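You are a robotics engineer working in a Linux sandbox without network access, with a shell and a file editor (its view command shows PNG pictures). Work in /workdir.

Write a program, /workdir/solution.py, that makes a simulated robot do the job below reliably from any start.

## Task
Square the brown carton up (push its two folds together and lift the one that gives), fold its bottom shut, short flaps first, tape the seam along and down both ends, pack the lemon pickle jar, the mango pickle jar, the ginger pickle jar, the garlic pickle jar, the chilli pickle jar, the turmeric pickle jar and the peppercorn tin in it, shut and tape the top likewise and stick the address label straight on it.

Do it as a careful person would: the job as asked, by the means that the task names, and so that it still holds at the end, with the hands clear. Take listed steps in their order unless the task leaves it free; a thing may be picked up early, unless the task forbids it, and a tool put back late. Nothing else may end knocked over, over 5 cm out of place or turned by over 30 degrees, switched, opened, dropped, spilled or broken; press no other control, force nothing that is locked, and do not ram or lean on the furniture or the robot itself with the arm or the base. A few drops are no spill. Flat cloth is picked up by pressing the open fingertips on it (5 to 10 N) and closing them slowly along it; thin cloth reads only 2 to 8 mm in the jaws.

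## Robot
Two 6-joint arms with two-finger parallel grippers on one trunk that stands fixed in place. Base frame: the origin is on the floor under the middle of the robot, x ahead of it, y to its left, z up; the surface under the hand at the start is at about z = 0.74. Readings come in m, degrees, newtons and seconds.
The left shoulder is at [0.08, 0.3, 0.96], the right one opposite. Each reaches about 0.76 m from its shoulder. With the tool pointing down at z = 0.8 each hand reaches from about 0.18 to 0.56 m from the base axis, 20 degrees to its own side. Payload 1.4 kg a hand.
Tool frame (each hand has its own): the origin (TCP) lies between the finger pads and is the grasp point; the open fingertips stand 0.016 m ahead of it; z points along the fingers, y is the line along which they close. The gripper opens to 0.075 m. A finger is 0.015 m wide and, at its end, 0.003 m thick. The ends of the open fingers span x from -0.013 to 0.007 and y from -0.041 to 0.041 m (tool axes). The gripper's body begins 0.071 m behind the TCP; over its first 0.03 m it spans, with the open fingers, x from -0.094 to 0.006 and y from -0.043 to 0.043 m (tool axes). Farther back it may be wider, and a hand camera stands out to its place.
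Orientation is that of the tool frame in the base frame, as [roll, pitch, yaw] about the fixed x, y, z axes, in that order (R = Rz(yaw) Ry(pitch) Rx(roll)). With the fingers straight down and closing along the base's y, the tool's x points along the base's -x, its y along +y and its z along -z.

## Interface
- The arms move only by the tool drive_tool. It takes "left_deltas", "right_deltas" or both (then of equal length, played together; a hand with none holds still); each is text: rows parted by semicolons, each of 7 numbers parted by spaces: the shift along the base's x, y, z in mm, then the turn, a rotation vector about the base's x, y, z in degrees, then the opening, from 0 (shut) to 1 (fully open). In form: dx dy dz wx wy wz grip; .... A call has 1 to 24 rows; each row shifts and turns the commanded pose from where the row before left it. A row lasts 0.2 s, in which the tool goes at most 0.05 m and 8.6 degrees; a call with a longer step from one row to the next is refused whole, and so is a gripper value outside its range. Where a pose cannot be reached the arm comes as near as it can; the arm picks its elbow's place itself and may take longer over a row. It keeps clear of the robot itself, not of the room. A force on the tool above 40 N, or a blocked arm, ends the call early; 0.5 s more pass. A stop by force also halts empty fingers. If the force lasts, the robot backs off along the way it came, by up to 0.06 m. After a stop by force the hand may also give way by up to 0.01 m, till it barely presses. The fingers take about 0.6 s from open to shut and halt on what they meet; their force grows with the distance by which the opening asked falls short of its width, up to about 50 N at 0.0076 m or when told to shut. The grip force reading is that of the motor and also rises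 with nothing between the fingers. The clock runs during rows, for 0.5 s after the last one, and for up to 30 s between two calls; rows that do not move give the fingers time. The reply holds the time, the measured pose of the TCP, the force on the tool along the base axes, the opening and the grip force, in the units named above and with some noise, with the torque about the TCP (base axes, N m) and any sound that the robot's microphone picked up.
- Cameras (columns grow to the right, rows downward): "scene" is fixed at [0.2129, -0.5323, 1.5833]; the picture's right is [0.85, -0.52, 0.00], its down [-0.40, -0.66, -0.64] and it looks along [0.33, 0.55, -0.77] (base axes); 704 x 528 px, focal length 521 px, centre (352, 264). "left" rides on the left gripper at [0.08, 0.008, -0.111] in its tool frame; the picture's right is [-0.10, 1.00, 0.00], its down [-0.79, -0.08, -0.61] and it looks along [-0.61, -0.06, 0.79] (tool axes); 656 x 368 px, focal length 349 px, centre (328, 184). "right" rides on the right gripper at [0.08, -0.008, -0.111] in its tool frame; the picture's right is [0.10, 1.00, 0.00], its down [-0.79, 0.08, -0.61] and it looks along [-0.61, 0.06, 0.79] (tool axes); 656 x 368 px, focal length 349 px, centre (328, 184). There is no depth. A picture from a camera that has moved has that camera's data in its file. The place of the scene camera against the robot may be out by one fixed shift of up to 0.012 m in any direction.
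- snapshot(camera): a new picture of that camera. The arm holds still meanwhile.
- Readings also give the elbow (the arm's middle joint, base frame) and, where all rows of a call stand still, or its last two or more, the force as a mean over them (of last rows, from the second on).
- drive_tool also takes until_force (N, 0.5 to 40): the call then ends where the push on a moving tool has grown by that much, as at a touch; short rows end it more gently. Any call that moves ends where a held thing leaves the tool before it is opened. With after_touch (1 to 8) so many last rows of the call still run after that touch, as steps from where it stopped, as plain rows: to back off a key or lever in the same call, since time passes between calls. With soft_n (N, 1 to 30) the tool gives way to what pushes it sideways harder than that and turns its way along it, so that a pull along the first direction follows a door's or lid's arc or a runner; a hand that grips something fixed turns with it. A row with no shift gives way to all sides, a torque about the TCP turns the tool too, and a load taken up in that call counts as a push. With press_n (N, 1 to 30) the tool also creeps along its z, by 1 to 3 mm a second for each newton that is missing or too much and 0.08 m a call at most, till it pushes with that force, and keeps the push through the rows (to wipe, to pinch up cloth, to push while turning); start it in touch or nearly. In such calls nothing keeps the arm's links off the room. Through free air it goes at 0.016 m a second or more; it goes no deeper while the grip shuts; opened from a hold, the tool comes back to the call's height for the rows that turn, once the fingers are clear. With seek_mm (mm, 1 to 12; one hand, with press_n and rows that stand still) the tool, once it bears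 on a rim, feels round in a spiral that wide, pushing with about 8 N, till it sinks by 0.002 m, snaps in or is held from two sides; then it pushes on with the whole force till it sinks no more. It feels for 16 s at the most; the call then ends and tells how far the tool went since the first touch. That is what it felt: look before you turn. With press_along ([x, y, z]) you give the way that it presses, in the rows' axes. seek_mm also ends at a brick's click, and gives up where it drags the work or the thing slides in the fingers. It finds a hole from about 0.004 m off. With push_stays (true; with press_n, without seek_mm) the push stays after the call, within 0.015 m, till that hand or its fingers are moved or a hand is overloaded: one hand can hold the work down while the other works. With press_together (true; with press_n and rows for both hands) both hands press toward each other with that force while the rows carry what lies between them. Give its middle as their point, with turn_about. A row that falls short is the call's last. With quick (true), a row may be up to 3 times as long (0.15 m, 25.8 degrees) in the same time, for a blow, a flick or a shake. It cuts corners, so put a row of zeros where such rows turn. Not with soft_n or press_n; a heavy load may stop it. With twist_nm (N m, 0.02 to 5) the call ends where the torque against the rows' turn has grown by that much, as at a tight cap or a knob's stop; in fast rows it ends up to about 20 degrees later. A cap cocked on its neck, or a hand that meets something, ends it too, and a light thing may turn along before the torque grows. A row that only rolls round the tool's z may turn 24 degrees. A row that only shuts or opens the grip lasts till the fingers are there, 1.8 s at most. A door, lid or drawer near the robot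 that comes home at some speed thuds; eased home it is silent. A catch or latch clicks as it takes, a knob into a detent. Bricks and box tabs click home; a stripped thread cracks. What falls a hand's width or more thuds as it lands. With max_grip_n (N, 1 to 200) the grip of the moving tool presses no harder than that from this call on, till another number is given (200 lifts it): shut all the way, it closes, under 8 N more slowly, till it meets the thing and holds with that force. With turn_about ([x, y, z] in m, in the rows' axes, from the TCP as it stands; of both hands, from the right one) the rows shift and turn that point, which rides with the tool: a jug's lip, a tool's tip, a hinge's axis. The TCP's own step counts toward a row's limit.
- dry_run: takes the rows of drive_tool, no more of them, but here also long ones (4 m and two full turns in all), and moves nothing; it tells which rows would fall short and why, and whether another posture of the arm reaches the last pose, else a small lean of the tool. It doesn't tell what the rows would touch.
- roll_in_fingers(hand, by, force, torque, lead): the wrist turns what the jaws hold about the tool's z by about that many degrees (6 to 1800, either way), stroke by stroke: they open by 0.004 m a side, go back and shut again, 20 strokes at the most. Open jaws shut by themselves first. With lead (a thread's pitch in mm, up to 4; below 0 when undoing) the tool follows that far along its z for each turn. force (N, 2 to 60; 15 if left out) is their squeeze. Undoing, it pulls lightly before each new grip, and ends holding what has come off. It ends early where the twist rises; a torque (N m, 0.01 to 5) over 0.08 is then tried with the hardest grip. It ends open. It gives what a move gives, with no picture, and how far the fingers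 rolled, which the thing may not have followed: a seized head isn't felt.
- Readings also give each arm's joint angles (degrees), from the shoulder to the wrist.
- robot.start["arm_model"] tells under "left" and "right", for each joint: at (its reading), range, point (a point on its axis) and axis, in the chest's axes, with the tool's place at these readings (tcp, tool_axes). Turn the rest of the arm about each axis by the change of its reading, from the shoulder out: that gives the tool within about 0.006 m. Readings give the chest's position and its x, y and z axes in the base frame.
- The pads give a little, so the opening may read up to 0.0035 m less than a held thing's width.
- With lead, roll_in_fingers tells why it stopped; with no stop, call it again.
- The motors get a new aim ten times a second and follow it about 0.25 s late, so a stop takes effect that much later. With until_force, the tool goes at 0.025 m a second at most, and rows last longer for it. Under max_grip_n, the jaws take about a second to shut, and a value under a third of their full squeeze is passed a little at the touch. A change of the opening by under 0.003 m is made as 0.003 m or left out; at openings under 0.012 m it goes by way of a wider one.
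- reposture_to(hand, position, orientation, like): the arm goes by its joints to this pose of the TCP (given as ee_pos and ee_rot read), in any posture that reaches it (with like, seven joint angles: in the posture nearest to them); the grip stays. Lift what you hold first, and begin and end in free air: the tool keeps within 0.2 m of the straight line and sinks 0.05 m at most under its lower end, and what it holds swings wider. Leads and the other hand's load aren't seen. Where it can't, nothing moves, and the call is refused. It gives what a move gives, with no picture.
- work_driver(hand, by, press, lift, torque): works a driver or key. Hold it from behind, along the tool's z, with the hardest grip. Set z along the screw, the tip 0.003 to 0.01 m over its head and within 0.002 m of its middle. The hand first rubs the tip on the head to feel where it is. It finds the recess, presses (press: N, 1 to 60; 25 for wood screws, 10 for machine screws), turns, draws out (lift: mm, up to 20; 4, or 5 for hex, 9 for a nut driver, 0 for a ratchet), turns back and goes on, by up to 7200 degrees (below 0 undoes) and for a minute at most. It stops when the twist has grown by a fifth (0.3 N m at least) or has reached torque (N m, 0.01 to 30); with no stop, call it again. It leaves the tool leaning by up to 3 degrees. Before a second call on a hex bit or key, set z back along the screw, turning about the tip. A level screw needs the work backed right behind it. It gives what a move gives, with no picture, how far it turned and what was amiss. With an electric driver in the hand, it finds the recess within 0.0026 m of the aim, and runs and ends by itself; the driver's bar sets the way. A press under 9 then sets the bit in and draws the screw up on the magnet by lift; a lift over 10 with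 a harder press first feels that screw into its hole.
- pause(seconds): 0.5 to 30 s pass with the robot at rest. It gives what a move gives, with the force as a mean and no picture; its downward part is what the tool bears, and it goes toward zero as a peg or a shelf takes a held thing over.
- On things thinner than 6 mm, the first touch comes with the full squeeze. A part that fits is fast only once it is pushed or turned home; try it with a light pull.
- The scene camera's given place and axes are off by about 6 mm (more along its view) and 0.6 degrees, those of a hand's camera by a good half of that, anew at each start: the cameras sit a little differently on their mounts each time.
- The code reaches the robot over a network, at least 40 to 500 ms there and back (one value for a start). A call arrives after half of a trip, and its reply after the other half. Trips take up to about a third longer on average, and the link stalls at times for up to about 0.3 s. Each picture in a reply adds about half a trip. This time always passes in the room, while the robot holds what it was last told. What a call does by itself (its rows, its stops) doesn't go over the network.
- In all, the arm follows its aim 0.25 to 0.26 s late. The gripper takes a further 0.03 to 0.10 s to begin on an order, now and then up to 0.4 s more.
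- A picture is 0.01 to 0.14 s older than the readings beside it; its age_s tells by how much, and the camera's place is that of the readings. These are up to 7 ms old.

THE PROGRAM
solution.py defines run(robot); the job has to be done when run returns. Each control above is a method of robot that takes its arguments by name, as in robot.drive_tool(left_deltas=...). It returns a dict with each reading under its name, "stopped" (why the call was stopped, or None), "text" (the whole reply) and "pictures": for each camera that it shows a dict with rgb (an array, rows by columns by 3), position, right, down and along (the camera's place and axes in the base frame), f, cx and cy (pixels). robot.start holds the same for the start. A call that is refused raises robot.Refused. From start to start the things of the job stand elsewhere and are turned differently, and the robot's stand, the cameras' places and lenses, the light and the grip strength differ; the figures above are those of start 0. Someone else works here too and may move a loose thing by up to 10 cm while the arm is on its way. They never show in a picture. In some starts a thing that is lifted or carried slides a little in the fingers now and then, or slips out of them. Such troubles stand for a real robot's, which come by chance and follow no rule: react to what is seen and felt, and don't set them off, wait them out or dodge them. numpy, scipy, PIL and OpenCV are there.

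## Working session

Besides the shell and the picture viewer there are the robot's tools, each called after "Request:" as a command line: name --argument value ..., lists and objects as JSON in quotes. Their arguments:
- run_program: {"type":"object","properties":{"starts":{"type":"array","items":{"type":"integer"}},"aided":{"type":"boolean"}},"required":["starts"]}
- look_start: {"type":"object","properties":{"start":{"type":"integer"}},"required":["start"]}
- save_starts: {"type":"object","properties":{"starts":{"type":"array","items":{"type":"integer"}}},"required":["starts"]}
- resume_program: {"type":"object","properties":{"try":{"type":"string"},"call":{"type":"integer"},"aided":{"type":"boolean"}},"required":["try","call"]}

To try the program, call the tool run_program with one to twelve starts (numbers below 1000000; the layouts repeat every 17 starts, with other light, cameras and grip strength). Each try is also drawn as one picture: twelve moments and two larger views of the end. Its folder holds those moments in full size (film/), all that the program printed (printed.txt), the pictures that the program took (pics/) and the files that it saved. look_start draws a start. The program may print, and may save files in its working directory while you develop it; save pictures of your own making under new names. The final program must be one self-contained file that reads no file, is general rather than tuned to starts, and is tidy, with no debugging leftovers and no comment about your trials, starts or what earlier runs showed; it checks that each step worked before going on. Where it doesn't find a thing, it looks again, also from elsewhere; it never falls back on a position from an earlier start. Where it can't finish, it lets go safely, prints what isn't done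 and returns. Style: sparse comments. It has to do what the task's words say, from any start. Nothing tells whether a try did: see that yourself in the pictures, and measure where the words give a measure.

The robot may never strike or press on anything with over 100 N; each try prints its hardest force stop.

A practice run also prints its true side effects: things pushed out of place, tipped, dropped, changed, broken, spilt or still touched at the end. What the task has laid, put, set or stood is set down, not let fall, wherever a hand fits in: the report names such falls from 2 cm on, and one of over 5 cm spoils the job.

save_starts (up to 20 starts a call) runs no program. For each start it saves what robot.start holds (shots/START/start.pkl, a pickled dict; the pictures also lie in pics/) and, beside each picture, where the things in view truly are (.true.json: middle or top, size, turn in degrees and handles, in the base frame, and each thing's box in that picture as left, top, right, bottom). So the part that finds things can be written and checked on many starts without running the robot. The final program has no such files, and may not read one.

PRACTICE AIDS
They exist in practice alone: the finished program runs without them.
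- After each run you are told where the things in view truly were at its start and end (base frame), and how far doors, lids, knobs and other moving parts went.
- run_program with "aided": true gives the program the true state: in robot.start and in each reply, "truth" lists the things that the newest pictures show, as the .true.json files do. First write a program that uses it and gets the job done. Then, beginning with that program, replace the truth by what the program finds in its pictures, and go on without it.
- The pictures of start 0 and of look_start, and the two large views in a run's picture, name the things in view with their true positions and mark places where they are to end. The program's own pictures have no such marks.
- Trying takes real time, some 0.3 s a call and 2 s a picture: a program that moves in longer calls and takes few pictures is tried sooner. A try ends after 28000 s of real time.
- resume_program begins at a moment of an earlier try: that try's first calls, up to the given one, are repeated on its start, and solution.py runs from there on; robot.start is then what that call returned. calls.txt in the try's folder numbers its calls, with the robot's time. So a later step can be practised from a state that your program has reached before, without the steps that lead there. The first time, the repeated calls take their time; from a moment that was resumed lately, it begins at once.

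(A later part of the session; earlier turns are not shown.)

```bash
cd /workdir; cat dev/job.py
```

```text
from eyes import *


class Goods(Eyes):
    """Moving the jars and the tin."""

    def way_to(self, hand, name, lean, top=None, avoid=(), deep=0.004):
        others = [other for key, other in self.jars.items() if key != name] + list(avoid)
        return jar_grip(hand, self.jars[name] if top is None else top, lean, -0.005 if name == TIN and not lean else deep, others, self.furniture())

    def take(self, hand, name, lean):
        """Lifts one of the goods and returns the tool's height over its foot, or None if it has to be tried anew."""
        top, path = self.jars[name], self.way_to(hand, name, lean)[1]
        self.travel({hand: path[0]}, grip={hand: 1}, rest=1)
        view = self.look(hand)
        seen = lid_near(view, name, top)
        self.report('lid', name, seen, top, lean)
        if name not in self.note_lids(view) and seen is None and name not in self.note_lids(self.look('scene')):
            self.find_jar(name)
            self.travel({hand: path[0]}, grip={hand: 1})
        shift = (self.jars[name] if seen is None else seen) - top
        if np.linalg.norm(shift) > 0.018 or self.way_to(hand, name, lean)[0] < 0.3:
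            return None
        bias = shift + self.settle(hand, path[1].shifted(shift), 1)
        self.go({hand: path[2].shifted(bias)}, speed=0.08)
        self.jaws(hand, 0, 30)
        height = self.pose[hand].p[2] - TABLE
        self.undo = lambda: self.put(hand, name, path, top, height)
        self.go({hand: path[1].shifted(bias)}, speed=0.08, rest=1)
        if self.width[hand] < 0.035:
            self.undo = None
            self.jaws(hand, 1)
            return None
        del self.jars[name]
        self.held[hand] = moved(Pose(r=path[2].r.T), np.array([[0, 0, -0.015, 0.027], [0, 0, 0.025 - height, 0.03]]))
        self.go({hand: eased(hand, path[0].shifted(0.045 * Z))})
        return height

    def put(self, hand, name, path, top, height):
        low = Pose(top * vec(1, 1, 0) + (TABLE + height) * Z, path[2].r)
        self.travel({hand: path[0].shifted(0.045 * Z)})
        self.go({hand: path[1]})
        bias = self.settle(hand, low.shifted(0.015 * Z), 1)
        self.go({hand: low.shifted(bias - 0.003 * Z)}, speed=0.05, rest=1)
        self.jaws(hand, 1)
        self.jars[name], self.undo, self.held = top, None, {}
        self.go({hand: [path[1], path[0]]}, speed=0.15)

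    def free_places(self, hand, name, avoid):
        """Where a hand may set one of the goods down, the handiest for the left hand first."""
        spots = plane(0.315, 0.63, -0.1, 0.445, TOPS[name], 0.02).reshape(-1, 3)
        others = np.array([top for key, top in self.jars.items() if key != name] + list(avoid) + [self.jars[name]])
        room = np.linalg.norm((spots[:, None] - others)[..., :2], axis=2).min(1)
        blocks = self.furniture() + (self.reserved if hand == L else [])
        clear = clearance(spots[:, None] * vec(1, 1, 0) + (TABLE + 0.01) * Z, np.zeros(1), blocks) > 0.04
        reach = np.linalg.norm((spots - foot(L))[:, :2], axis=1)
        cost = 3 * np.maximum(reach - 0.46, 0) + np.maximum(0.085 - room, 0) + 0.2 * np.abs(spots[:, 1] - 0.4) - 0.2 * reach
        good = clear & (room > 0.066) & (reach < 0.62)
        return spots[good][np.argsort(cost[good])]

    def relocate(self, name, then=None, avoid=(), hands=(L, R)):
        """Moves one of the goods to a free place, where it can `then` be taken at that lean; False if there is no way."""
        for hand, lean in itertools.product(hands, LEANS):
            if self.way_to(hand, name, lean)[0] > 0.45:
                for top in self.free_places(hand, name, avoid)[:60]:
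                    merit, path = self.way_to(hand, name, lean, top)
                    if merit > 0.55 and (then is None or self.way_to(L, name, then, top)[0] > 0.6):
                        self.travel({OTHER[hand]: WATCH[OTHER[hand]]})
                        height = self.take(hand, name, lean)
                        if height:
                            self.put(hand, name, path, top, height)
                        return True
        return False

    def make_way(self, name):
        """Moves the neighbour that most hinders the left hand on its way to one of the goods."""
        top = self.jars[name]
        lane = [top + d * unit((foot(L) - top) * vec(1, 1, 0)) for d in (0.03, 0.07, 0.11, 0.15)]
        for other in sorted(set(self.jars) - {name}, key=lambda other: np.linalg.norm(self.jars[other] - lane[1])):
            if self.relocate(other, avoid=lane, hands=[L]):
                return
        raise Trouble('there is no room to take the %s' % name)

    def tidy(self, *zones):
        """Moves the goods out of these blocks, and from where the carton is to be worked on."""
        self.reserved = [beyond(0.11 * Y, -Y), (level(*PACKING[:2], TABLE, PACKING[2]), vec(0.13, 0.1, 1)), *zones]
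        for _ in range(20):
            names = [name for name, top in self.jars.items() if clearance(top[None], np.zeros(1), self.reserved) < 0.033]
            if not names:
                return
            names.sort(key=lambda name: -np.linalg.norm(self.jars[name] - foot(L)))
            if not any(self.relocate(name, hands=[hand]) for hand in (L, R) for name in names):
                self.make_way(names[-1])
        raise Trouble('the goods stay in the way')

    def fetch(self, name, lean):
        if name not in self.jars:
            self.find_jar(name)
        for _ in range(10):
            if self.way_to(L, name, lean)[0] > 0.45:
                height = self.take(L, name, lean)
                if height:
                    return height
            elif not self.relocate(name, lean):
                self.make_way(name)
        raise Trouble('the %s cannot be taken' % name)

    def stow(self, name, x, y, lean, camera):
        """Sets one of the goods into the carton, passing the flaps nearer to its middle."""
        height, box = self.fetch(name, lean), self.carton.frame

        def over(x, y, z):
            return Pose((box @ vec(x, y, 0)) * vec(1, 1, 0) + (z + height) * Z, down(bearing(box.r @ -camera), lean))

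        inward = 0.85 * x, 0.7 * y
        self.travel({L: over(*inward, 0.94)})
        self.go({L: over(*inward, 0.85)}, speed=0.12)
        bias = self.settle(L, over(x, y, 0.832))
        self.go({L: over(x, y, max(FLOOR, 0.814 - height - 0.0003 * lean)).shifted(bias)}, speed=0.06, rest=1)
        self.report('stow', name, self.pose[L].p[2] - height, x, y)
        if self.width[L] < 0.035 or self.pose[L].p[2] - height > FLOOR + 0.022:
            self.go({L: [over(x, y, 0.832), over(*inward, 0.85), over(*inward, 0.94)]}, speed=0.12)
            raise Trouble('the %s does not reach the floor of the carton' % name)
        self.jaws(L, (self.width[L] + 0.011) / 0.075)
        self.undo, self.held = None, {}
        self.packed.append(name)
        self.go({L: [over(x, y, 0.79).shifted(bias), over(*inward, 0.83), over(*inward, 0.89)]}, speed=0.12)


class Folding(Goods):
    """Squaring, turning and folding the carton."""

    def square(self):
        pad = vec(-0.003, -0.0375, 0.016)

        def hands(angle, force=0.0, off=0.0, lift=0.0, weight=0.0):
            """The left fingertips stop one fold; a pad of the right hand takes the other fold round its arc."""
            base, a = self.carton.frame, math.radians(angle)
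            turn, late = base.r @ rot(Z, -90), np.clip((angle - 80) / 20, 0, 1)
            stop = base @ vec(HALF_L + 0.014, 0, lift + level_of[L])
            fold = base @ vec(0.014 - HALF_L - off - 2 * HALF_W * math.cos(a), 0, 2 * HALF_W * math.sin(a) + lift + level_of[R])
            left = eased(L, tip_pose(stop, turn @ rot(X, -35 - 0.08 * min(angle, 80)) @ down()))
            right = eased(R, tip_pose(fold, turn @ rot(Y, -25 * late) @ rot(X, 25 - 22 * late) @ down(), pad), 8, pad)
            push = force * unit(stop - fold)
            return {L: loaded(L, left, -0.8 * push * vec(1, 1, 0) - 3 * Z * (force > 0)), R: loaded(R, right, push - weight * Z)}

        def arc(start, end, force, sides=(L, R), rest=1, **more):
            poses = [hands(angle, force, **more) for angle in np.linspace(start, end, 2 + int(abs(end - start) / 5))[1:]]
            self.go({h: [pose[h] for pose in poses] for h in sides}, speed=0.08, rest=rest)
            self.report('arc', end, np.linalg.norm(self.tip(L) - self.pose[R] @ pad), self.tip(L)[2], (self.pose[R] @ pad)[2])

        level_of = {L: 0.0, R: 0.0}
        for _ in range(4):
            before, angle = self.carton, self.carton.angles[0]
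            self.tidy((before.frame, vec(0.225, 0.13, 1)), (before.frame @ Pose((0.2, -0.035, 0)), vec(0.05, 0.04, 1)))
            self.travel(hands(angle, off=0.032, lift=0.1), grip={L: 0, R: 1}, rest=1)
            if not self.fit_carton([self.look(name) for name in (L, R, 'scene')], [before]):
                self.watch()
            elif self.carton.near(before.place, 0.015, 5):
                break
        self.go(hands(angle, off=0.032, lift=0.012))
        self.go(hands(angle, off=0.032, lift=-0.008), speed=0.05, rest=1)
        level_of = {L: self.tip(L)[2] - TABLE, R: (self.pose[R] @ pad)[2] - TABLE + 0.001 if angle < 6 else 0.0}
        self.report('level', level_of)
        start = angle if angle >= 6 else 0
        arc(start, start, 3)
        for end, force in ((0, 14), (8, 22), (25, 20), (45, 12), (60, 8), (80, 5)):
            if end >= start:
                arc(start, end, force)
                start = end
        arc(start, 102, 3, [R], weight=12)
        self.go({L: [self.aim[L].shifted(self.carton.frame.r @ v) for v in (vec(0.03, 0, 0.12), vec(0.12, 0.03, 0.22))]})
        arc(102, 140, 0, [R], 15, weight=14)
        arc(140, 100, 0, [R], lift=0.008)
        self.go({R: self.aim[R].shifted(self.carton.frame.r @ vec(-0.1, 0, 0.04))})
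        self.carton = self.carton.folded(85)
        self.watch(self.carton, self.carton.folded(45))
        if not 72 < self.carton.angles[0] < 108:
            raise Trouble('the carton does not stay square')

    def stand_up(self):
        """The left hand takes the upper near flap and stands the tube on its far end."""
        if self.carton.stance == LYING:
            goal, angle = Carton(BOTTOM_UP, BOTTOM_WORK), math.radians(self.carton.angles[0])
            tube = self.carton.frame @ level(-2 * HALF_W * math.cos(angle), 0, HALF_W * (2 * math.sin(angle) - 1), -90)
            path = max((tipping(tube, goal.frame, skew) for skew in (48, 40, 56, 64, 72)), key=lambda path: min(ease_of(L, path), 1))
            self.travel({L: path[0]}, grip={L: 0.9})
            self.go({L: path[1]}, speed=0.1, rest=1)
            self.go({L: path[2]}, grip={L: 0}, speed=0.03, rest=2)
            self.report('flap', self.width[L])
            if self.width[L] < 0.0015:
                raise Trouble('the flap is not in the jaws')
            self.guesses.append(goal)
            self.go({L: path[3:-2]}, speed=0.12, turn=25, rest=1)
            self.go({L: path[-2:]}, speed=0.08, turn=25, rest=1)
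            self.jaws(L, 0.4)
            self.go({L: [path[-1].shifted(-0.06 * path[-1].r[:, 2]), path[-1].shifted(0.05 * Z - 0.08 * path[-1].r[:, 2])]}, speed=0.12)
            self.carton = goal
            self.watch()
        if self.carton.stance != BOTTOM_UP:
            raise Trouble('the carton has not come to stand')
        self.shift(BOTTOM_WORK)

    def shift(self, place):
        """The left hand slides the open carton by its near short flap, unless it stands well enough."""
        hold = tip_pose(vec(HALF_L - 0.002, 0, FLAP - 0.04), tool_axes(-Z, Y))
        for _ in range(3):
            if self.carton.near(np.array(place), 0.016, 7):
                return
            box, goal = self.carton.frame, self.carton.moved(place)
            edge = flap_frame(box, X, self.carton.angles[0]) @ vec(0, FLAP, 0)
            self.travel({L: Pose(edge + 0.036 * Z, (box @ hold).r)}, grip={L: 0.8})
            self.go({L: [Pose(edge - 0.005 * Z, (box @ hold).r), (box @ hold).shifted(0.006 * Z)]}, speed=0.1)
            self.jaws(L, 0)
            self.guesses.append(goal)
            self.settle(L, (goal.frame @ hold).shifted((self.pose[L].p - (box @ hold).p) * Z), speed=0.08)
            self.go({L: self.pose[L].shifted(0.005 * Z)}, grip={L: 0.5}, rest=1)
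            self.go({L: self.aim[L].shifted(0.06 * Z)})
            self.carton = goal
            self.watch()
        raise Trouble('the carton does not come to its place')

    def on_flap(self, hand, flap, angle, reach=0.066, off=0.004, force=0.0, tip=TIP):
        """The command that sets a fingertip on a flap, given as its wall's normal, a place along it and the tool's axes."""
        out, along, axes = flap
        frame = flap_frame(self.carton.frame, out, angle)
        pose = eased(hand, tip_pose(frame @ vec(along, reach, off), axes, tip), 12, tip)
        return loaded(hand, pose, -force * unit(frame.r[:, 2] + 0.5 * Z * abs(out[1])))

    def fold_short(self):
        """Bends both short flaps far into the empty carton, so that they stay about level."""
        def at(h, angle, reach, off=0.005):
            axes = down(self.carton.place[2] + 90 + 90 * SIDE[h], np.interp(angle, (60, 110, 163), (30, 26, 13)))
            return self.on_flap(h, (X * SIDE[h], 0, axes), angle, reach, off, np.clip(0.04 * angle, 0, 6))

        start = dict(zip((L, R), np.minimum(self.carton.angles, 0)))
        self.travel({h: at(h, start[h], 0.1, 0.025) for h in (L, R)}, grip={L: 0, R: 0})
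        steps = ((15, 0.066), (40, 0.066), (65, 0.066), (90, 0.06), (110, 0.06), (135, 0.054), (163, 0.05))
        self.go({h: [at(h, start[h], 0.066, 0.022)] + [at(h, *step) for step in steps] for h in (L, R)}, speed=0.1, rest=4)
        self.go({h: [at(h, *step) for step in steps[-2:1:-1]] + [at(h, 50, 0.11)] for h in (L, R)}, speed=0.15)
        self.carton = self.carton.folded(90, 90, *self.carton.angles[2:])
        self.watch(self.carton)
        if min(self.carton.angles[:2]) < 65:
            raise Trouble('a short flap stands up again')

    def push_over(self, flaps, end=61.0, reach=0.066):
        """Each hand's fingertip turns its long flap, never far ahead of where the flaps have got to."""
        box = self.carton.frame

        def felt(h):
            _, y, z = flap_frame(box, flaps[h][0], 0).inv() @ self.tip(h)
            r = math.hypot(y, z)
            return math.degrees(math.atan2(-z, y) + math.asin(min(1.0, 0.004 / r))), r

        start = {h: self.carton.angles[2 if flaps[h][0][1] > 0 else 3] for h in flaps}
        self.travel({h: self.on_flap(h, flaps[h], start[h], 0.07, 0.025) for h in flaps}, grip={h: 0 for h in flaps}, rest=1)
        now, push = {h: felt(h)[0] for h in flaps}, {h: 0.0 for h in flaps}
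        bias = {h: (self.aim[h].p - self.pose[h].p) * Z for h in flaps}
        for _ in range(18):
            aim, targets, wanted = min(end, min(now.values()) + 16), {}, {}
            for h, (out, along, axes) in flaps.items():
                turn = max(0.0, aim - now[h])
< truncated lines 263-326 >
...A finger pad of each hand pinches the long walls at one upper corner and lifts it till the carton stands on its other end."""
        box, goal = self.carton.frame, self.carton.moved(TURNING).frame
        axes, pads = {L: (112, 60, 270), R: (-84, 60, 90)}, {L: vec(-0.003, 0.0375, 0.016), R: vec(-0.003, -0.0375, 0.016)}
        bias = {h: 0.008 * Z for h in axes}

        def hands(t, x, z, off=0.0, push=12.0):
            at, poses = box.toward(goal, t), {}
            for h, (toward, lean, spin) in axes.items():
                point = at @ vec(x, -SIDE[h] * (HALF_W + off), z)
                pose = eased(h, tip_pose(point, hand_axes(bearing(at.r[:, 0]) + toward, lean, spin), pads[h]), 8, pads[h])
                poses[h] = loaded(h, pose, SIDE[h] * push * at.r[:, 1], point).shifted(bias[h])
            return poses

        self.travel(hands(0, 0.072, -0.034, 0.03, 0), grip={L: 1, R: 1})
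        for h in axes:
            miss = box @ vec(0.072, 0, -0.034) - self.pose[h] @ pads[h]
            bias[h] = bias[h] + 0.7 * box.r @ (box.r.T @ miss * vec(1, 0, 1))
        self.go(hands(0, 0.072, -0.034, push=0), speed=0.08)
        self.go(hands(0, 0.072, -0.034), speed=0.08)
        self.guesses.append(Carton(ON_END, TURNING))
        for step in ((0.2, 0.07, -0.005), (0.6, 0.04, 0.035), (1, 0, 0.072), (1, -0.015, 0.04), (1, -0.022, 0.005)):
            self.go(hands(*step), speed=0.08)
        self.go(hands(1, -0.022, 0.008, 0.03, 0), speed=0.08)
        rim = sum(self.pose[h] @ pads[h] for h in axes) / 2 + (WALL - 0.034) * goal.r[:, 0]
        self.carton = Carton(ON_END, (*rim[:2], TURNING[2]))
        self.go({h: self.aim[h].shifted(-0.03 * self.aim[h].r[:, 2]) for h in axes})
        self.watch(self.carton)

    def set_upright(self):
        """The right hand takes the near long flap of the carton that stands on its end, and turns the opening up."""
        rim, goal = self.carton.frame, Carton(UPRIGHT, TURNING)

        def hold(skew, along):
            return tip_pose(vec(along, HALF_W - 0.002, FLAP - 0.022), tool_axes(rot(Y, -skew) @ -Z, -X))

        def turned(t, lift):
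            r = rot(Z, self.carton.place[2] * (1 - t) + 108 * t) @ rot(Y, 90 * (1 - t))
            middle = (rim @ (-Z * WALL / 2)) * (1 - t) + vec(0.45, -0.03, 0) * t
            return Pose((middle - r @ Z * WALL / 2) * vec(1, 1, 0) + Z * (TABLE + HALF_L * math.cos(t * math.pi / 2) + lift), r) @ Pose(WALL * Z)

        grip = hold(35, -0.035)
        self.travel({R: (rim @ grip).shifted(0.05 * rim.r[:, 2] + 0.012 * Z)}, grip={R: 0.9})
        self.go({R: (rim @ grip).shifted(0.008 * Z)}, speed=0.08)
        self.jaws(R, 0)
        self.report('flap', self.width[R])
        if self.width[R] < 0.0015:
            raise Trouble('the flap is not in the jaws')
        self.guesses += [goal, goal.moved((0.45, -0.03, 108))]
        self.go({R: [turned(t, 0.014) @ grip for t in np.linspace(0, 1, 7)] + [turned(1, 0.003) @ grip]}, speed=0.1, turn=25)
        self.jaws(R, 0.3)
        self.go({R: turned(1, 0.006) @ hold(0, -0.02)})
        self.jaws(R, 0)
        self.go({R: goal.frame.shifted(0.004 * Z) @ hold(0, -0.02)}, speed=0.08, turn=25, rest=1)
        self.jaws(R, 0.5)
        self.go({R: self.aim[R].shifted(0.05 * Z)})
        self.carton = goal
        self.watch()

    def turn_over(self):
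        if self.carton.stance == BOTTOM_UP:
            self.stand_on_end()
        if self.carton.stance == ON_END:
            self.set_upright()
        if self.carton.stance != UPRIGHT:
            raise Trouble('the carton has not turned over')

    def pack(self):
        self.tidy()
        self.shift(PACKING)
        for name, slot in zip(GOODS, SLOTS):
            if name not in self.packed:
                self.stow(name, *slot)
                self.watch()


def tipping(tube, goal, skew):
    """The left tool's poses that come up to the lying tube (x along its axis) and stand it on its far end."""
    hinge = vec(-WALL / 2, 0.03, HALF_W - 0.002)
    flat = Pose(hinge - 0.058 * X, tool_axes(heading(-skew), heading(90 - skew)))
    bent, grip = flat.turned(rot(Y, 22), hinge), flat.turned(rot(Y, 22))
    path = [tube @ grip.shifted(vec(-0.05, -0.05, 0.005)), tube @ grip]
    for t in np.linspace(0, 1, 10):
        a = math.radians(90 * t)
        height = TABLE + (FLAP + WALL / 2) * math.sin(a) + HALF_W * math.cos(a) + (0.012 if t else 0)
        yaw = bearing(tube.r[:, 0]) * (1 - t) + (bearing(goal.r[:, 0]) - 90) * t
        carton = Pose(tube.toward(goal, t).p * vec(1, 1, 0) + height * Z, rot(Z, yaw) @ rot(Y, 90 * t))
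        path.append(carton @ bent)
    return path + [carton.shifted(-0.014 * Z) @ pose for pose in (bent, flat)]


def ease_of(hand, poses, blocks=()):
    """How well a hand gets through these poses: 1 or more is with room to spare, 0 just not."""
    balls = np.vstack([hand_balls(pose, 0.04) for pose in poses])
    return min(min(ik(hand, pose)[1] for pose in poses) / 8, clearance(balls[:, :3], balls[:, 3], [TRUNK, *blocks]) / 0.02)


class Job(Folding):
    """Taping and labelling, and getting out of trouble."""

    undo = gun_home = None

    def take_gun(self, grip):
        for _ in range(3):
            before = self.gun
            self.travel({R: (before @ grip).shifted(0.075 * Z)}, grip={R: 1}, rest=1)
            self.find_gun([self.look(R), self.look('scene')], before)
            if np.linalg.norm(self.gun.p - before.p) < 0.02 and angle_between(self.gun.r, before.r) < 10:
                bias = self.settle(R, (self.gun @ grip).shifted(0.04 * Z), 1) * vec(1, 1, 0)
                self.go({R: (self.gun @ grip).shifted(bias)}, speed=0.1, rest=2)
                self.jaws(R, 0)
                self.report('handle', self.width[R])
                if not 0.017 < self.width[R] < 0.027:
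                    raise Trouble('the handle of the tape gun is not in the jaws')
                return
        raise Trouble('the tape gun does not stay in its place')

    def lay_gun(self, gun, grip):
        self.undo = None
        self.go({R: (gun @ grip).shifted(0.03 * Z)}, speed=0.12)
        self.go({R: (gun @ grip).shifted(0.005 * Z)}, speed=0.05, rest=2)
        self.jaws(R, 0.7)
        self.gun, self.held = gun, {}
        self.go({R: (gun @ grip).shifted(0.08 * Z)})

    def move_gun(self, goal):
        for _ in range(3):
            self.take_gun(TURN_GRIP)
            self.gun_home = self.gun_home or self.gun
            self.go({R: (self.gun @ TURN_GRIP).shifted(0.03 * Z)}, speed=0.12)
            self.lay_gun(goal, TURN_GRIP)
            self.find_gun([self.look(R), self.look('scene')], goal)
            if np.linalg.norm(self.gun.p - goal.p) < 0.025 and angle_between(self.gun.r, goal.r) < 12:
                return
        raise Trouble('the tape gun does not come to lie right')

    def ready_gun(self):
        """Turns the gun on the table till the wrist can take it the way it is held for taping."""
        if ik(R, self.gun @ TAPE_GRIP)[1] < 6:
            x, y, z = (self.gun_home or self.gun).p + vec(0.03, -0.06, 0)
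            self.move_gun(level(x, y, z, bearing(vec(x, y, z) - foot(R)) + 80))

    def return_gun(self):
        self.move_gun(self.gun_home)

    def hold_seam(self):
        """The left hand's open fingertips press both long flaps down near their near end."""
        hold = tip_pose(self.carton.frame @ vec(0.075, 0, 0.002), down(self.carton.place[2] + 180, 30))
        self.travel({L: hold.shifted(0.08 * Z)}, grip={L: 1})
        hold = hold.shifted((self.aim[L].p - self.pose[L].p) * vec(1, 1, 0))
        self.go({L: [hold.shifted(0.035 * Z), loaded(L, hold.shifted(0.015 * Z), -8 * Z), loaded(L, hold, -18 * Z)]}, speed=0.05, rest=2)
        self.go({L: self.aim[L]}, grip={L: 0.6}, rest=2)
        self.report('hold', self.tip(L))
        if self.tip(L)[2] > self.carton.frame.p[2] + 0.018:
            raise Trouble('the long flaps do not go down')

    def roll_tape(self):
        """Rolls up the far end wall, along the seam and down the near one, finding each edge by how the roller gives."""
        box, seam, bias = self.carton.frame, self.carton.place[2], np.zeros(3)

        def roll(x, z, tilt, push=(0, 0, 0), free=(0, 0.4, 0), speed=0.05):
            self.go({R: gun_command(gun_at(box @ (vec(x, 0, z) + bias), seam, tilt), box.r @ vec(*push))}, speed=speed, turn=25)
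            at = box.inv() @ (self.pose[R] @ HOLD.inv() @ ROLLER)
            bias[:] = np.clip(bias + free * (vec(x, 0, z) - at), -0.02, 0.02)
            self.report('roll', x, z, at)
            return at

        at = roll(-0.17, -0.04, 3, speed=0.1)
        for x in np.arange(-0.16, -0.08, 0.01):
            last, at = at, roll(x, -0.05, 3, free=(0, 0.4, 0.4))
            if x - at[0] > 0.012 and at[0] - last[0] < 0.004:
                break
        wall = roll(at[0], -0.035, 3, (5, 0, 0), (0, 0.4, 0.3))[0]
        for z in np.arange(-0.015, 0.04, 0.008):
            at = roll(wall, z, 3, (4 if z < 0 else 3, 0, 0), (0, 0.4, 0.3))
            if at[0] > wall + 0.016:
                break
        else:
            at = roll(wall + 0.03, 0.03, 3)
        bias[2] = 0
        top = roll(max(at[0], wall + 0.028), 0.01, 0, (0, 0, -4))[2] - 0.004
        roll(-0.05, top, -10, (0, 0, -5))
        self.report('view')
        side = tip_pose(box @ vec(0.06, -0.058, 0.004), hand_axes(seam + 120, 64))
        self.go({L: self.pose[L].shifted(0.03 * Z)}, speed=0.15)
        self.go({L: side.shifted(0.03 * Z)}, grip={L: 0})
        self.go({L: loaded(L, side, -18 * Z)}, speed=0.08)
        for x, tilt in ((-0.01, -22), (0.03, -34), (0.065, -44), (0.09, -52)):
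            at = roll(x, top, tilt, (0, 0, -5))
        top = at[2]
        for x in max(at[0], 0.085) + np.arange(0.008, 0.085, 0.008):
            at = roll(x, top, -55, (2, 0, -5))
            if at[2] < top - 0.008:
                break
        for k in range(5):
            at = roll(at[0] + 0.004 * k + 0.002, top - 0.028, -57, (0, 0, -1))
            if at[2] < top - 0.02:
                break
        wall = roll(at[0] - 0.012, top - 0.026, -58, (-5, 0, 0))[0]
        roll(wall, top - 0.026, -58, (-6, 0, 0))
        roll(wall, top - 0.068, -58, (-6, 0, -2))
        roll(wall, top - 0.068, -34, (-5, 0, 0))
        roll(wall + 0.028, top - 0.063, -35)
        self.go({L: self.pose[L].shifted(vec(0, 0.08, 0.05))})
        roll(wall + 0.028, 0.06, -25, speed=0.1)
        roll(0, 0.08, -25, speed=0.15)

    def tape(self):
        self.ready_gun()
        self.take_gun(TAPE_GRIP)
        rest, self.gun, self.held[R] = self.gun, None, moved(HOLD.inv(), GUN_BALLS)
        above = (rest @ TAPE_GRIP).shifted(0.16 * Z)

        def put_back():
            self.travel({R: above})
            self.lay_gun(rest, TAPE_GRIP)

        self.undo = put_back
        self.go({R: above}, speed=0.1)
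        self.travel({R: gun_command(gun_at(self.carton.frame @ vec(-0.18, 0, -0.01), self.carton.place[2], 3))}, rest=1)
        self.report('gun up')
        self.hold_seam()
        self.heard = ''
        self.roll_tape()
        self.carton = self.carton.folded(90, 90, 90, 90)
        self.guesses.append(self.carton)
        put_back()
        self.watch()
        if 'snap' not in self.heard or min(self.carton.angles[2:]) < 75:
            raise Trouble('the tape does not hold the seam')

    def stick_label(self):
        def axes(toward, dip):
            return hand_axes(toward, 90 - dip, -90)

        box, seam = self.carton.frame, self.carton.place[2]
        self.travel({R: viewing(R, self.label.p + vec(-0.22, -0.04, 0.26), self.label.p, -X)}, grip={R: 0}, rest=1)
        self.find_label([self.look(R), self.look('scene')])
        way = self.label.r[:, 0]
        grip = tip_pose(self.label @ (-0.039 * X), axes(bearing(way), 28))
        self.travel({R: grip.shifted(-0.05 * way + 0.02 * Z)}, grip={R: 0.5})
        grip = grip.shifted(self.settle(R, grip.shifted(-0.04 * way)))
        self.go({R: grip}, speed=0.05, rest=1)
        self.jaws(R, 0)
        self.go({R: grip.shifted(-0.13 * way + 0.045 * Z)}, speed=0.05)
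        self.go({R: self.aim[R].shifted(0.06 * Z)})
        self.report('label up')
        self.held[R] = np.array([[0, y, z, 0.04] for y in (-0.01, 0.01) for z in (0.04, 0.09)])

        def over(x, z):
            return tip_pose(box @ vec(x, 0.034, z), axes(seam + 180, 20))

        self.travel({R: over(0.05, 0.09)})
        bias = self.settle(R, over(0.038, 0.075))
        self.go({R: [over(x, z).shifted(bias) for x, z in ((0.038, 0.055), (0.046, 0.04), (0.052, 0.025), (0.056, 0.008))]}, speed=0.04)
        self.go({R: over(0.056, 0.014).shifted(bias)}, grip={R: 0.2}, speed=0.03, rest=3)
        self.held = {}
        self.go({R: [over(0.125, 0.014).shifted(bias), over(0.125, 0.08)]}, speed=0.05)
        self.report('label down')

    def smooth_label(self):
        box, seam = self.carton.frame, self.carton.place[2]
        for y in (0.034, 0.012, 0.056):
            stroke = [eased(R, tip_pose(box @ vec(x, y, 0.001), down(seam - 90, 30))) for x in (-0.045, 0, 0.048)]
            self.travel({R: stroke[0].shifted(0.03 * Z)}, grip={R: 0})
            self.go({R: [stroke[0]] + [loaded(R, pose, -6 * Z) for pose in stroke] + [stroke[-1].shifted(0.03 * Z)]}, speed=0.06)
        self.watch()

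    def recover(self):
        """Sets down what is held, lets go and draws both hands clear."""
        held = [h for h in (L, R) if self.undo and self.width[h] > 0.015 and not self.grip[h]]
        for h in (L, R):
            self.go({h: self.pose[h]}, grip={} if h in held else {h: max(0.4, min(1, self.width[h] / 0.075 + 0.15))})
        self.go({h: self.aim[h].shifted(max(0.0, min(0.08, 1.05 - self.aim[h].p[2])) * Z - 0.03 * self.aim[h].r[:, 2]) for h in (L, R)}, speed=0.1)
        for h in (L, R):
            self.place(h, self.aim[h])
        if held:
            self.undo()
        self.undo, self.held = None, {}
        if self.guesses:
            self.watch()

    def attempt(self, step):
        for _ in range(3):
            try:
                step(self)
                return True
            except (Trouble, self.robot.Refused) as trouble:
                print('Trouble:', trouble)
            try:
                self.recover()
            except (Trouble, self.robot.Refused) as trouble:
                print('Trouble:', trouble)
        return False


STEPS = [('look the table over', Job.survey), ('square the carton up', Job.square), ('stand it bottom up', Job.stand_up),
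         ('lay the tape gun ready', Job.ready_gun), ('fold the short bottom flaps', Job.fold_short), ('fold the long bottom flaps', Job.fold_long),
         ('tape the bottom', Job.tape), ('turn the carton over', Job.turn_over), ('pack the goods', Job.pack), ('fold the top', Job.fold_top),
         ('tape the top', Job.tape), ('put the tape gun back', Job.return_gun), ('stick the label on', Job.stick_label),
         ('smooth the label down', Job.smooth_label)]
```

```bash
cd /workdir; sed -n 258,330p dev/job.py; cat dev/motion.py
```

```text
        bias = {h: (self.aim[h].p - self.pose[h].p) * Z for h in flaps}
        for _ in range(18):
            aim, targets, wanted = min(end, min(now.values()) + 16), {}, {}
            for h, (out, along, axes) in flaps.items():
                turn = max(0.0, aim - now[h])
                wanted[h] = reach - min(0.015, 0.0005 * (now[h] - min(now.values())))
                point = flap_frame(box, out, now[h] + turn / 4) @ vec(along, wanted[h], 0.004 - wanted[h] * math.radians(0.75 * turn))
                need = max(0.0, np.interp(now[h] + turn, (0, 12, 90), (0, 9, 8)) + push[h])
                way = -flap_frame(box, out, now[h] + turn / 3).r[:, 2]
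                targets[h] = loaded(h, eased(h, tip_pose(point, axes), 14), need * way).shifted(bias[h])
            self.go(targets, speed=0.1)
            for h in flaps:
                now[h], r = felt(h)
                push[h] = float(np.clip(push[h] + 0.1 * (aim - now[h]), -4, 5))
                bias[h] = bias[h] + 0.7 * np.clip(wanted[h] - r, -0.01, 0.01) * flap_frame(box, flaps[h][0], now[h]).r[:, 1]
            if aim >= end and min(now.values()) > end - 7:
                return
        raise Trouble('a long flap does not give')

    def crease(self, hand, flap, force):
        self.go({hand: [self.on_flap(hand, flap, 72, 0.06, force=9), self.on_flap(hand, flap, 90, 0.056, force=force)]}, speed=0.06, rest=4)

    def release(self, flaps):
        """Lets the long flaps come up as far as they will; they then still keep the short ones down."""
        self.go({h: [self.on_flap(h, flap, 58, 0.062, force=1), self.on_flap(h, flap, 40, off=0.01), self.on_flap(h, flap, 10, 0.09, 0.01)]
                 for h, flap in flaps.items()}, speed=0.1)
        self.carton = self.carton.folded(85, 85, 48, 48)
        self.watch(self.carton)
        if min(self.carton.angles[2:]) < 32 or min(self.carton.angles[:2]) < 25:
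            raise Trouble('the flaps do not stay folded')

    def fold_long(self):
        seam = self.carton.place[2]
        flaps = {L: (-Y, 0.02, hand_axes(seam + 150, 55)), R: (Y, -0.02, down(seam - 78, 48))}
        self.push_over(flaps)
        for h in (R, L):
            self.crease(h, flaps[h], 11)
            self.go({h: self.on_flap(h, flaps[h], 58, 0.062, force=3)}, speed=0.08)
        self.release(flaps)

    def fold_top(self):
        """The goods keep the short flaps from being creased, so the right jaws hold both down till a long flap lies on them."""
        self.shift(TOP_WORK)
        seam, pad = self.carton.place[2], vec(-0.003, -0.0385, 0.016)
        near, far = (X, -0.012, down(seam + 180, 62)), (-X, -0.04, down(seam - 90, 12))
        first, second = np.minimum(self.carton.angles[:2], 5)
        self.travel({L: self.on_flap(L, near, first, 0.06, 0.03), R: self.on_flap(R, far, second, 0.11, 0.03, tip=pad)}, grip={L: 0, R: 1})
        self.go({L: self.on_flap(L, near, first, 0.06, 0.01), R: self.on_flap(R, far, second, 0.062, 0.02, tip=pad)}, speed=0.1)
        bias = np.zeros(3)
        for a, b in ((20, 12), (45, 30), (75, 50), (101, 70), (101, 78), (101, 80)):
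            self.go({L: self.on_flap(L, near, a, 0.06 - 0.0001 * a, force=4), R: self.on_flap(R, far, b, 0.069, force=4, tip=pad).shifted(bias)}, speed=0.08)
            bias += 0.6 * (self.on_flap(R, far, b, 0.069, tip=pad).p - self.pose[R].p) * vec(1, 1, 0)
        self.go({R: [self.on_flap(R, far, 93, 0.069, force=4, tip=pad).shifted(0.7 * bias),
                     self.on_flap(R, far, 100, 0.069, force=10, tip=pad).shifted(0.5 * bias)]}, speed=0.08, rest=1)
        self.go({L: [self.on_flap(L, near, 80, 0.05, 0.01), self.on_flap(L, near, 60, 0.04, 0.04)]}, speed=0.1)
        self.report('pressed')
        self.carton = self.carton.folded(90, 90, *self.carton.angles[2:])
        self.guesses.append(self.carton)
        flaps = {L: (-Y, 0.045, hand_axes(seam + 135, 60, -20)), R: (Y, 0.03, down(seam - 78, 48))}
        self.push_over({L: flaps[L]})
        self.crease(L, flaps[L], 14)
        self.go({R: self.pose[R].shifted(0.1 * Z - 0.02 * self.pose[R].r[:, 2])}, speed=0.12)
        self.carton = self.carton.folded(*self.carton.angles[:3], 90)
        self.push_over({R: flaps[R]})
        self.crease(R, flaps[R], 11)
        self.release(flaps)

    def stand_on_end(self):
        """A finger pad of each hand pinches the long walls at one upper corner and lifts it till the carton stands on its other end."""
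        box, goal = self.carton.frame, self.carton.moved(TURNING).frame
        axes, pads = {L: (112, 60, 270), R: (-84, 60, 90)}, {L: vec(-0.003, 0.0375, 0.016), R: vec(-0.003, -0.0375, 0.016)}
        bias = {h: 0.008 * Z for h in axes}

from kin import *
from shape import *
import collections
import re
import itertools


class Trouble(Exception):
    pass


Row = collections.namedtuple('Row', 'aim sent lead grip')


def deltas(rows):
    steps = [(*(b.sent.p - a.sent.p) * 1000, *np.degrees(rlog(b.sent.r @ a.sent.r.T)), b.grip) for a, b in zip(rows, rows[1:])]
    return ';'.join(' '.join('%.4f' % value for value in step) for step in steps)


class Rig:
    """Both arms: readings, the commanded poses and motion along paths."""

    def __init__(self, robot):
        self.robot = robot
        self.reading, self.q, self.joints, self.width = {}, {}, {}, {}
        self.read(robot.start)
        self.aim, self.sent = dict(self.reading), dict(self.reading)
        self.grip = {h: min(1.0, self.width[h] / 0.0745) for h in (L, R)}
        self.lead = {h: np.zeros(6) for h in (L, R)}
        self.held, self.astray, self.heard = {}, set(), ''

    def read(self, reply):
        for h in (L, R) if 'clock' in reply else ():
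            self.reading[h] = Pose(reply[h + '_ee_pos'], Rotation.from_euler('xyz', reply[h + '_ee_rot'], degrees=True).as_matrix())
            self.q[h] = joints_from_reading(h, reply[h + '_joint angles'])
            self.joints[h] = np.clip(self.joints.get(h, self.q[h]), self.q[h] - BACKLASH, self.q[h] + BACKLASH)
            self.width[h] = reply[h + '_width']
        self.pose = {h: self.reading[h] @ fk(h, self.q[h], AS_READ).inv() @ fk(h, self.joints[h]) for h in (L, R)}

    def call(self, name, **args):
        reply = getattr(self.robot, name)(**args)
        self.read(reply)
        self.heard += str(reply.get('heard', ''))
        return reply

    def recalibrate(self, errors):
        ERROR.update(errors)
        self.aim = {h: fk(h, ik(h, self.sent[h], AS_READ)[0] - self.lead[h]) for h in (L, R)}
        self.read({})

    def tip(self, hand):
        return self.pose[hand] @ TIP

    def rows(self, hand, path):
        """For each (pose, grip) of a path the command, which leads each joint by its friction."""
        rows = [Row(self.aim[hand], self.sent[hand], self.lead[hand], self.grip[hand])]
        before = ik(hand, self.aim[hand])[0]
        for pose, grip in path:
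            q, margin = ik(hand, pose)
            if margin < -5:
                raise Trouble('the %s hand cannot reach %s' % (hand, np.round(pose.p, 2)))
            q = np.clip(q, Q_LOW, Q_HIGH)
            lead = np.clip(rows[-1].lead + 1.5 * (q - before), -friction(q), friction(q))
            last, to, before = rows[-1].sent, fk(hand, q + lead, AS_READ), q
            rows.append(Row(pose, last.toward(to, 1 / max(1, np.linalg.norm(to.p - last.p) / 0.0495, angle_between(to.r, last.r) / 8.5)), lead, grip))
        return rows

    def play(self, paths, rest=0, **options):
        """Plays lists of (pose, grip), one entry a row."""
        n, done = max(len(path) for path in paths.values()) + rest, 0
        while done < n:
            rows = {h: self.rows(h, [path[min(i, len(path) - 1)] for i in range(done, min(done + 24, n))]) for h, path in paths.items()}
            reply = self.call('drive_tool', **options, **{h + '_deltas': deltas(rows[h]) for h in rows})
            short = re.findall(r'(left|right) hand out of reach.*?row (\d+):.*?short by ([\d.]+) m and ([\d.]+) deg', reply['text'])
            count = int(short[0][1]) if short else min(24, n - done)
            for h in rows:
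                end = Row(self.pose[h], self.reading[h], np.zeros(6), rows[h][1].grip) if reply['stopped'] else rows[h][count]
                self.aim[h], self.sent[h], self.lead[h], self.grip[h] = end
            for h, _, metres, degrees in short:
                self.aim[h], self.sent[h] = self.pose[h], self.reading[h]
                self.astray.add(h)
            if reply['stopped'] or any(float(metres) > 0.02 or float(degrees) > 12 for _, _, metres, degrees in short):
                raise Trouble(reply['stopped'] or 'a hand falls short of its aim')
            done += count

    def place(self, hand, pose):
        """Goes to a pose given outright, which also brings the commanded pose back in step."""
        q = ik(hand, pose)[0]
        to = fk(hand, q, AS_READ)
        self.call('reposture_to', hand=hand, position=to.p.tolist(), like=[float(v) for v in reading_from_joints(hand, q)],
                  orientation=Rotation.from_matrix(to.r).as_euler('xyz', degrees=True).tolist())
        self.aim[hand], self.sent[hand], self.lead[hand] = pose, to, np.zeros(6)
        self.astray.discard(hand)

    def go(self, targets, speed=0.2, turn=38.0, grip=None, rest=0):
        """Straight moves through each hand's list of poses, in step with one another."""
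        targets = {h: [eased(h, p, 4) for p in ([t] if isinstance(t, Pose) else t)] for h, t in targets.items()}
        paths, at = {h: [] for h in targets}, self.aim
        for k in range(max(len(t) for t in targets.values())):
            to = {h: t[min(k, len(t) - 1)] for h, t in targets.items()}
            seconds = max(max(np.linalg.norm(to[h].p - at[h].p) / speed, angle_between(to[h].r, at[h].r) / turn) for h in to)
            n = max(1, math.ceil(seconds / 0.2 - 1e-6))
            for h in to:
                paths[h] += [(at[h].toward(to[h], (i + 1) / n), (grip or {}).get(h, self.grip[h])) for i in range(n)]
            at = to
        self.play(paths, rest)

    def swing(self, targets, grip=None, rest=0, speed=0.22):
        """Moves through each hand's list of poses with the joints turning evenly."""
        paths = {}
        for h, poses in targets.items():
            q, paths[h] = ik(h, self.aim[h])[0], []
            for pose in [poses] if isinstance(poses, Pose) else poses:
                to = ik(h, eased(h, pose, 4))[0]
                fine = [fk(h, q + (to - q) * t) for t in np.linspace(0, 1, 13)]
                seconds = 12 * max(max(np.linalg.norm(a.p - b.p) / speed, angle_between(a.r, b.r) / 40.0) for a, b in zip(fine, fine[1:]))
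                n = max(1, math.ceil(seconds / 0.2), math.ceil(np.abs(to - q).max() / 12))
                paths[h] += [(fk(h, q + (to - q) * (i + 1) / n), (grip or {}).get(h, self.grip[h])) for i in range(n)]
                q = to
        self.play(paths, rest)

    def body(self, hand, pose=None):
        pose = pose or self.aim[hand]
        return np.vstack([moved(pose, self.held.get(hand, NO_BALLS)), all_balls(hand, pose, 0.075 * self.grip[hand])])

    def travel(self, targets, grip=None, rest=0):
        """Takes the hands to these poses by clear ways, together where they cannot meet."""
        targets = {h: eased(h, goal, 4) for h, goal in targets.items()}
        for h in self.astray & set(targets):
            self.place(h, eased(h, self.aim[h], 4))
        while targets:
            paths, swept = {}, {h: self.body(h) for h in (L, R)}
            for h, goal in targets.items():
                opening = 0.075 * max(self.grip[h], (grip or {}).get(h, 0))
                path = route(h, self.aim[h], goal, self.obstacles(), swept[OTHER[h]], opening, self.held.get(h, NO_BALLS))
                if path:
                    paths[h], qs = path, [ik(h, pose)[0] for pose in [self.aim[h]] + path]
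                    swept[h] = np.vstack([self.body(h, fk(h, a + (b - a) * t))[-26:] for a, b in zip(qs, qs[1:]) for t in np.linspace(0, 1, 4)])
            if not paths:
                raise Trouble('there is no clear way for the %s hand' % ' or the '.join(targets))
            self.swing(paths, grip, rest)
            targets = {h: goal for h, goal in targets.items() if h not in paths}

    def jaws(self, hand, grip, force=200):
        self.play({hand: [(self.aim[hand], grip)]}, max_grip_n=force)

    def settle(self, hand, pose, tries=2, speed=0.1):
        """Goes to the pose and makes up for what the soft joints leave; returns the offset that this took."""
        bias = np.zeros(3)
        for k in range(tries + 1):
            self.go({hand: pose.shifted(bias)}, speed=speed)
            miss = pose.p - self.pose[hand].p
            if k == tries or np.linalg.norm(miss) < 0.002:
                return bias
            bias = bias + 0.85 * miss
```

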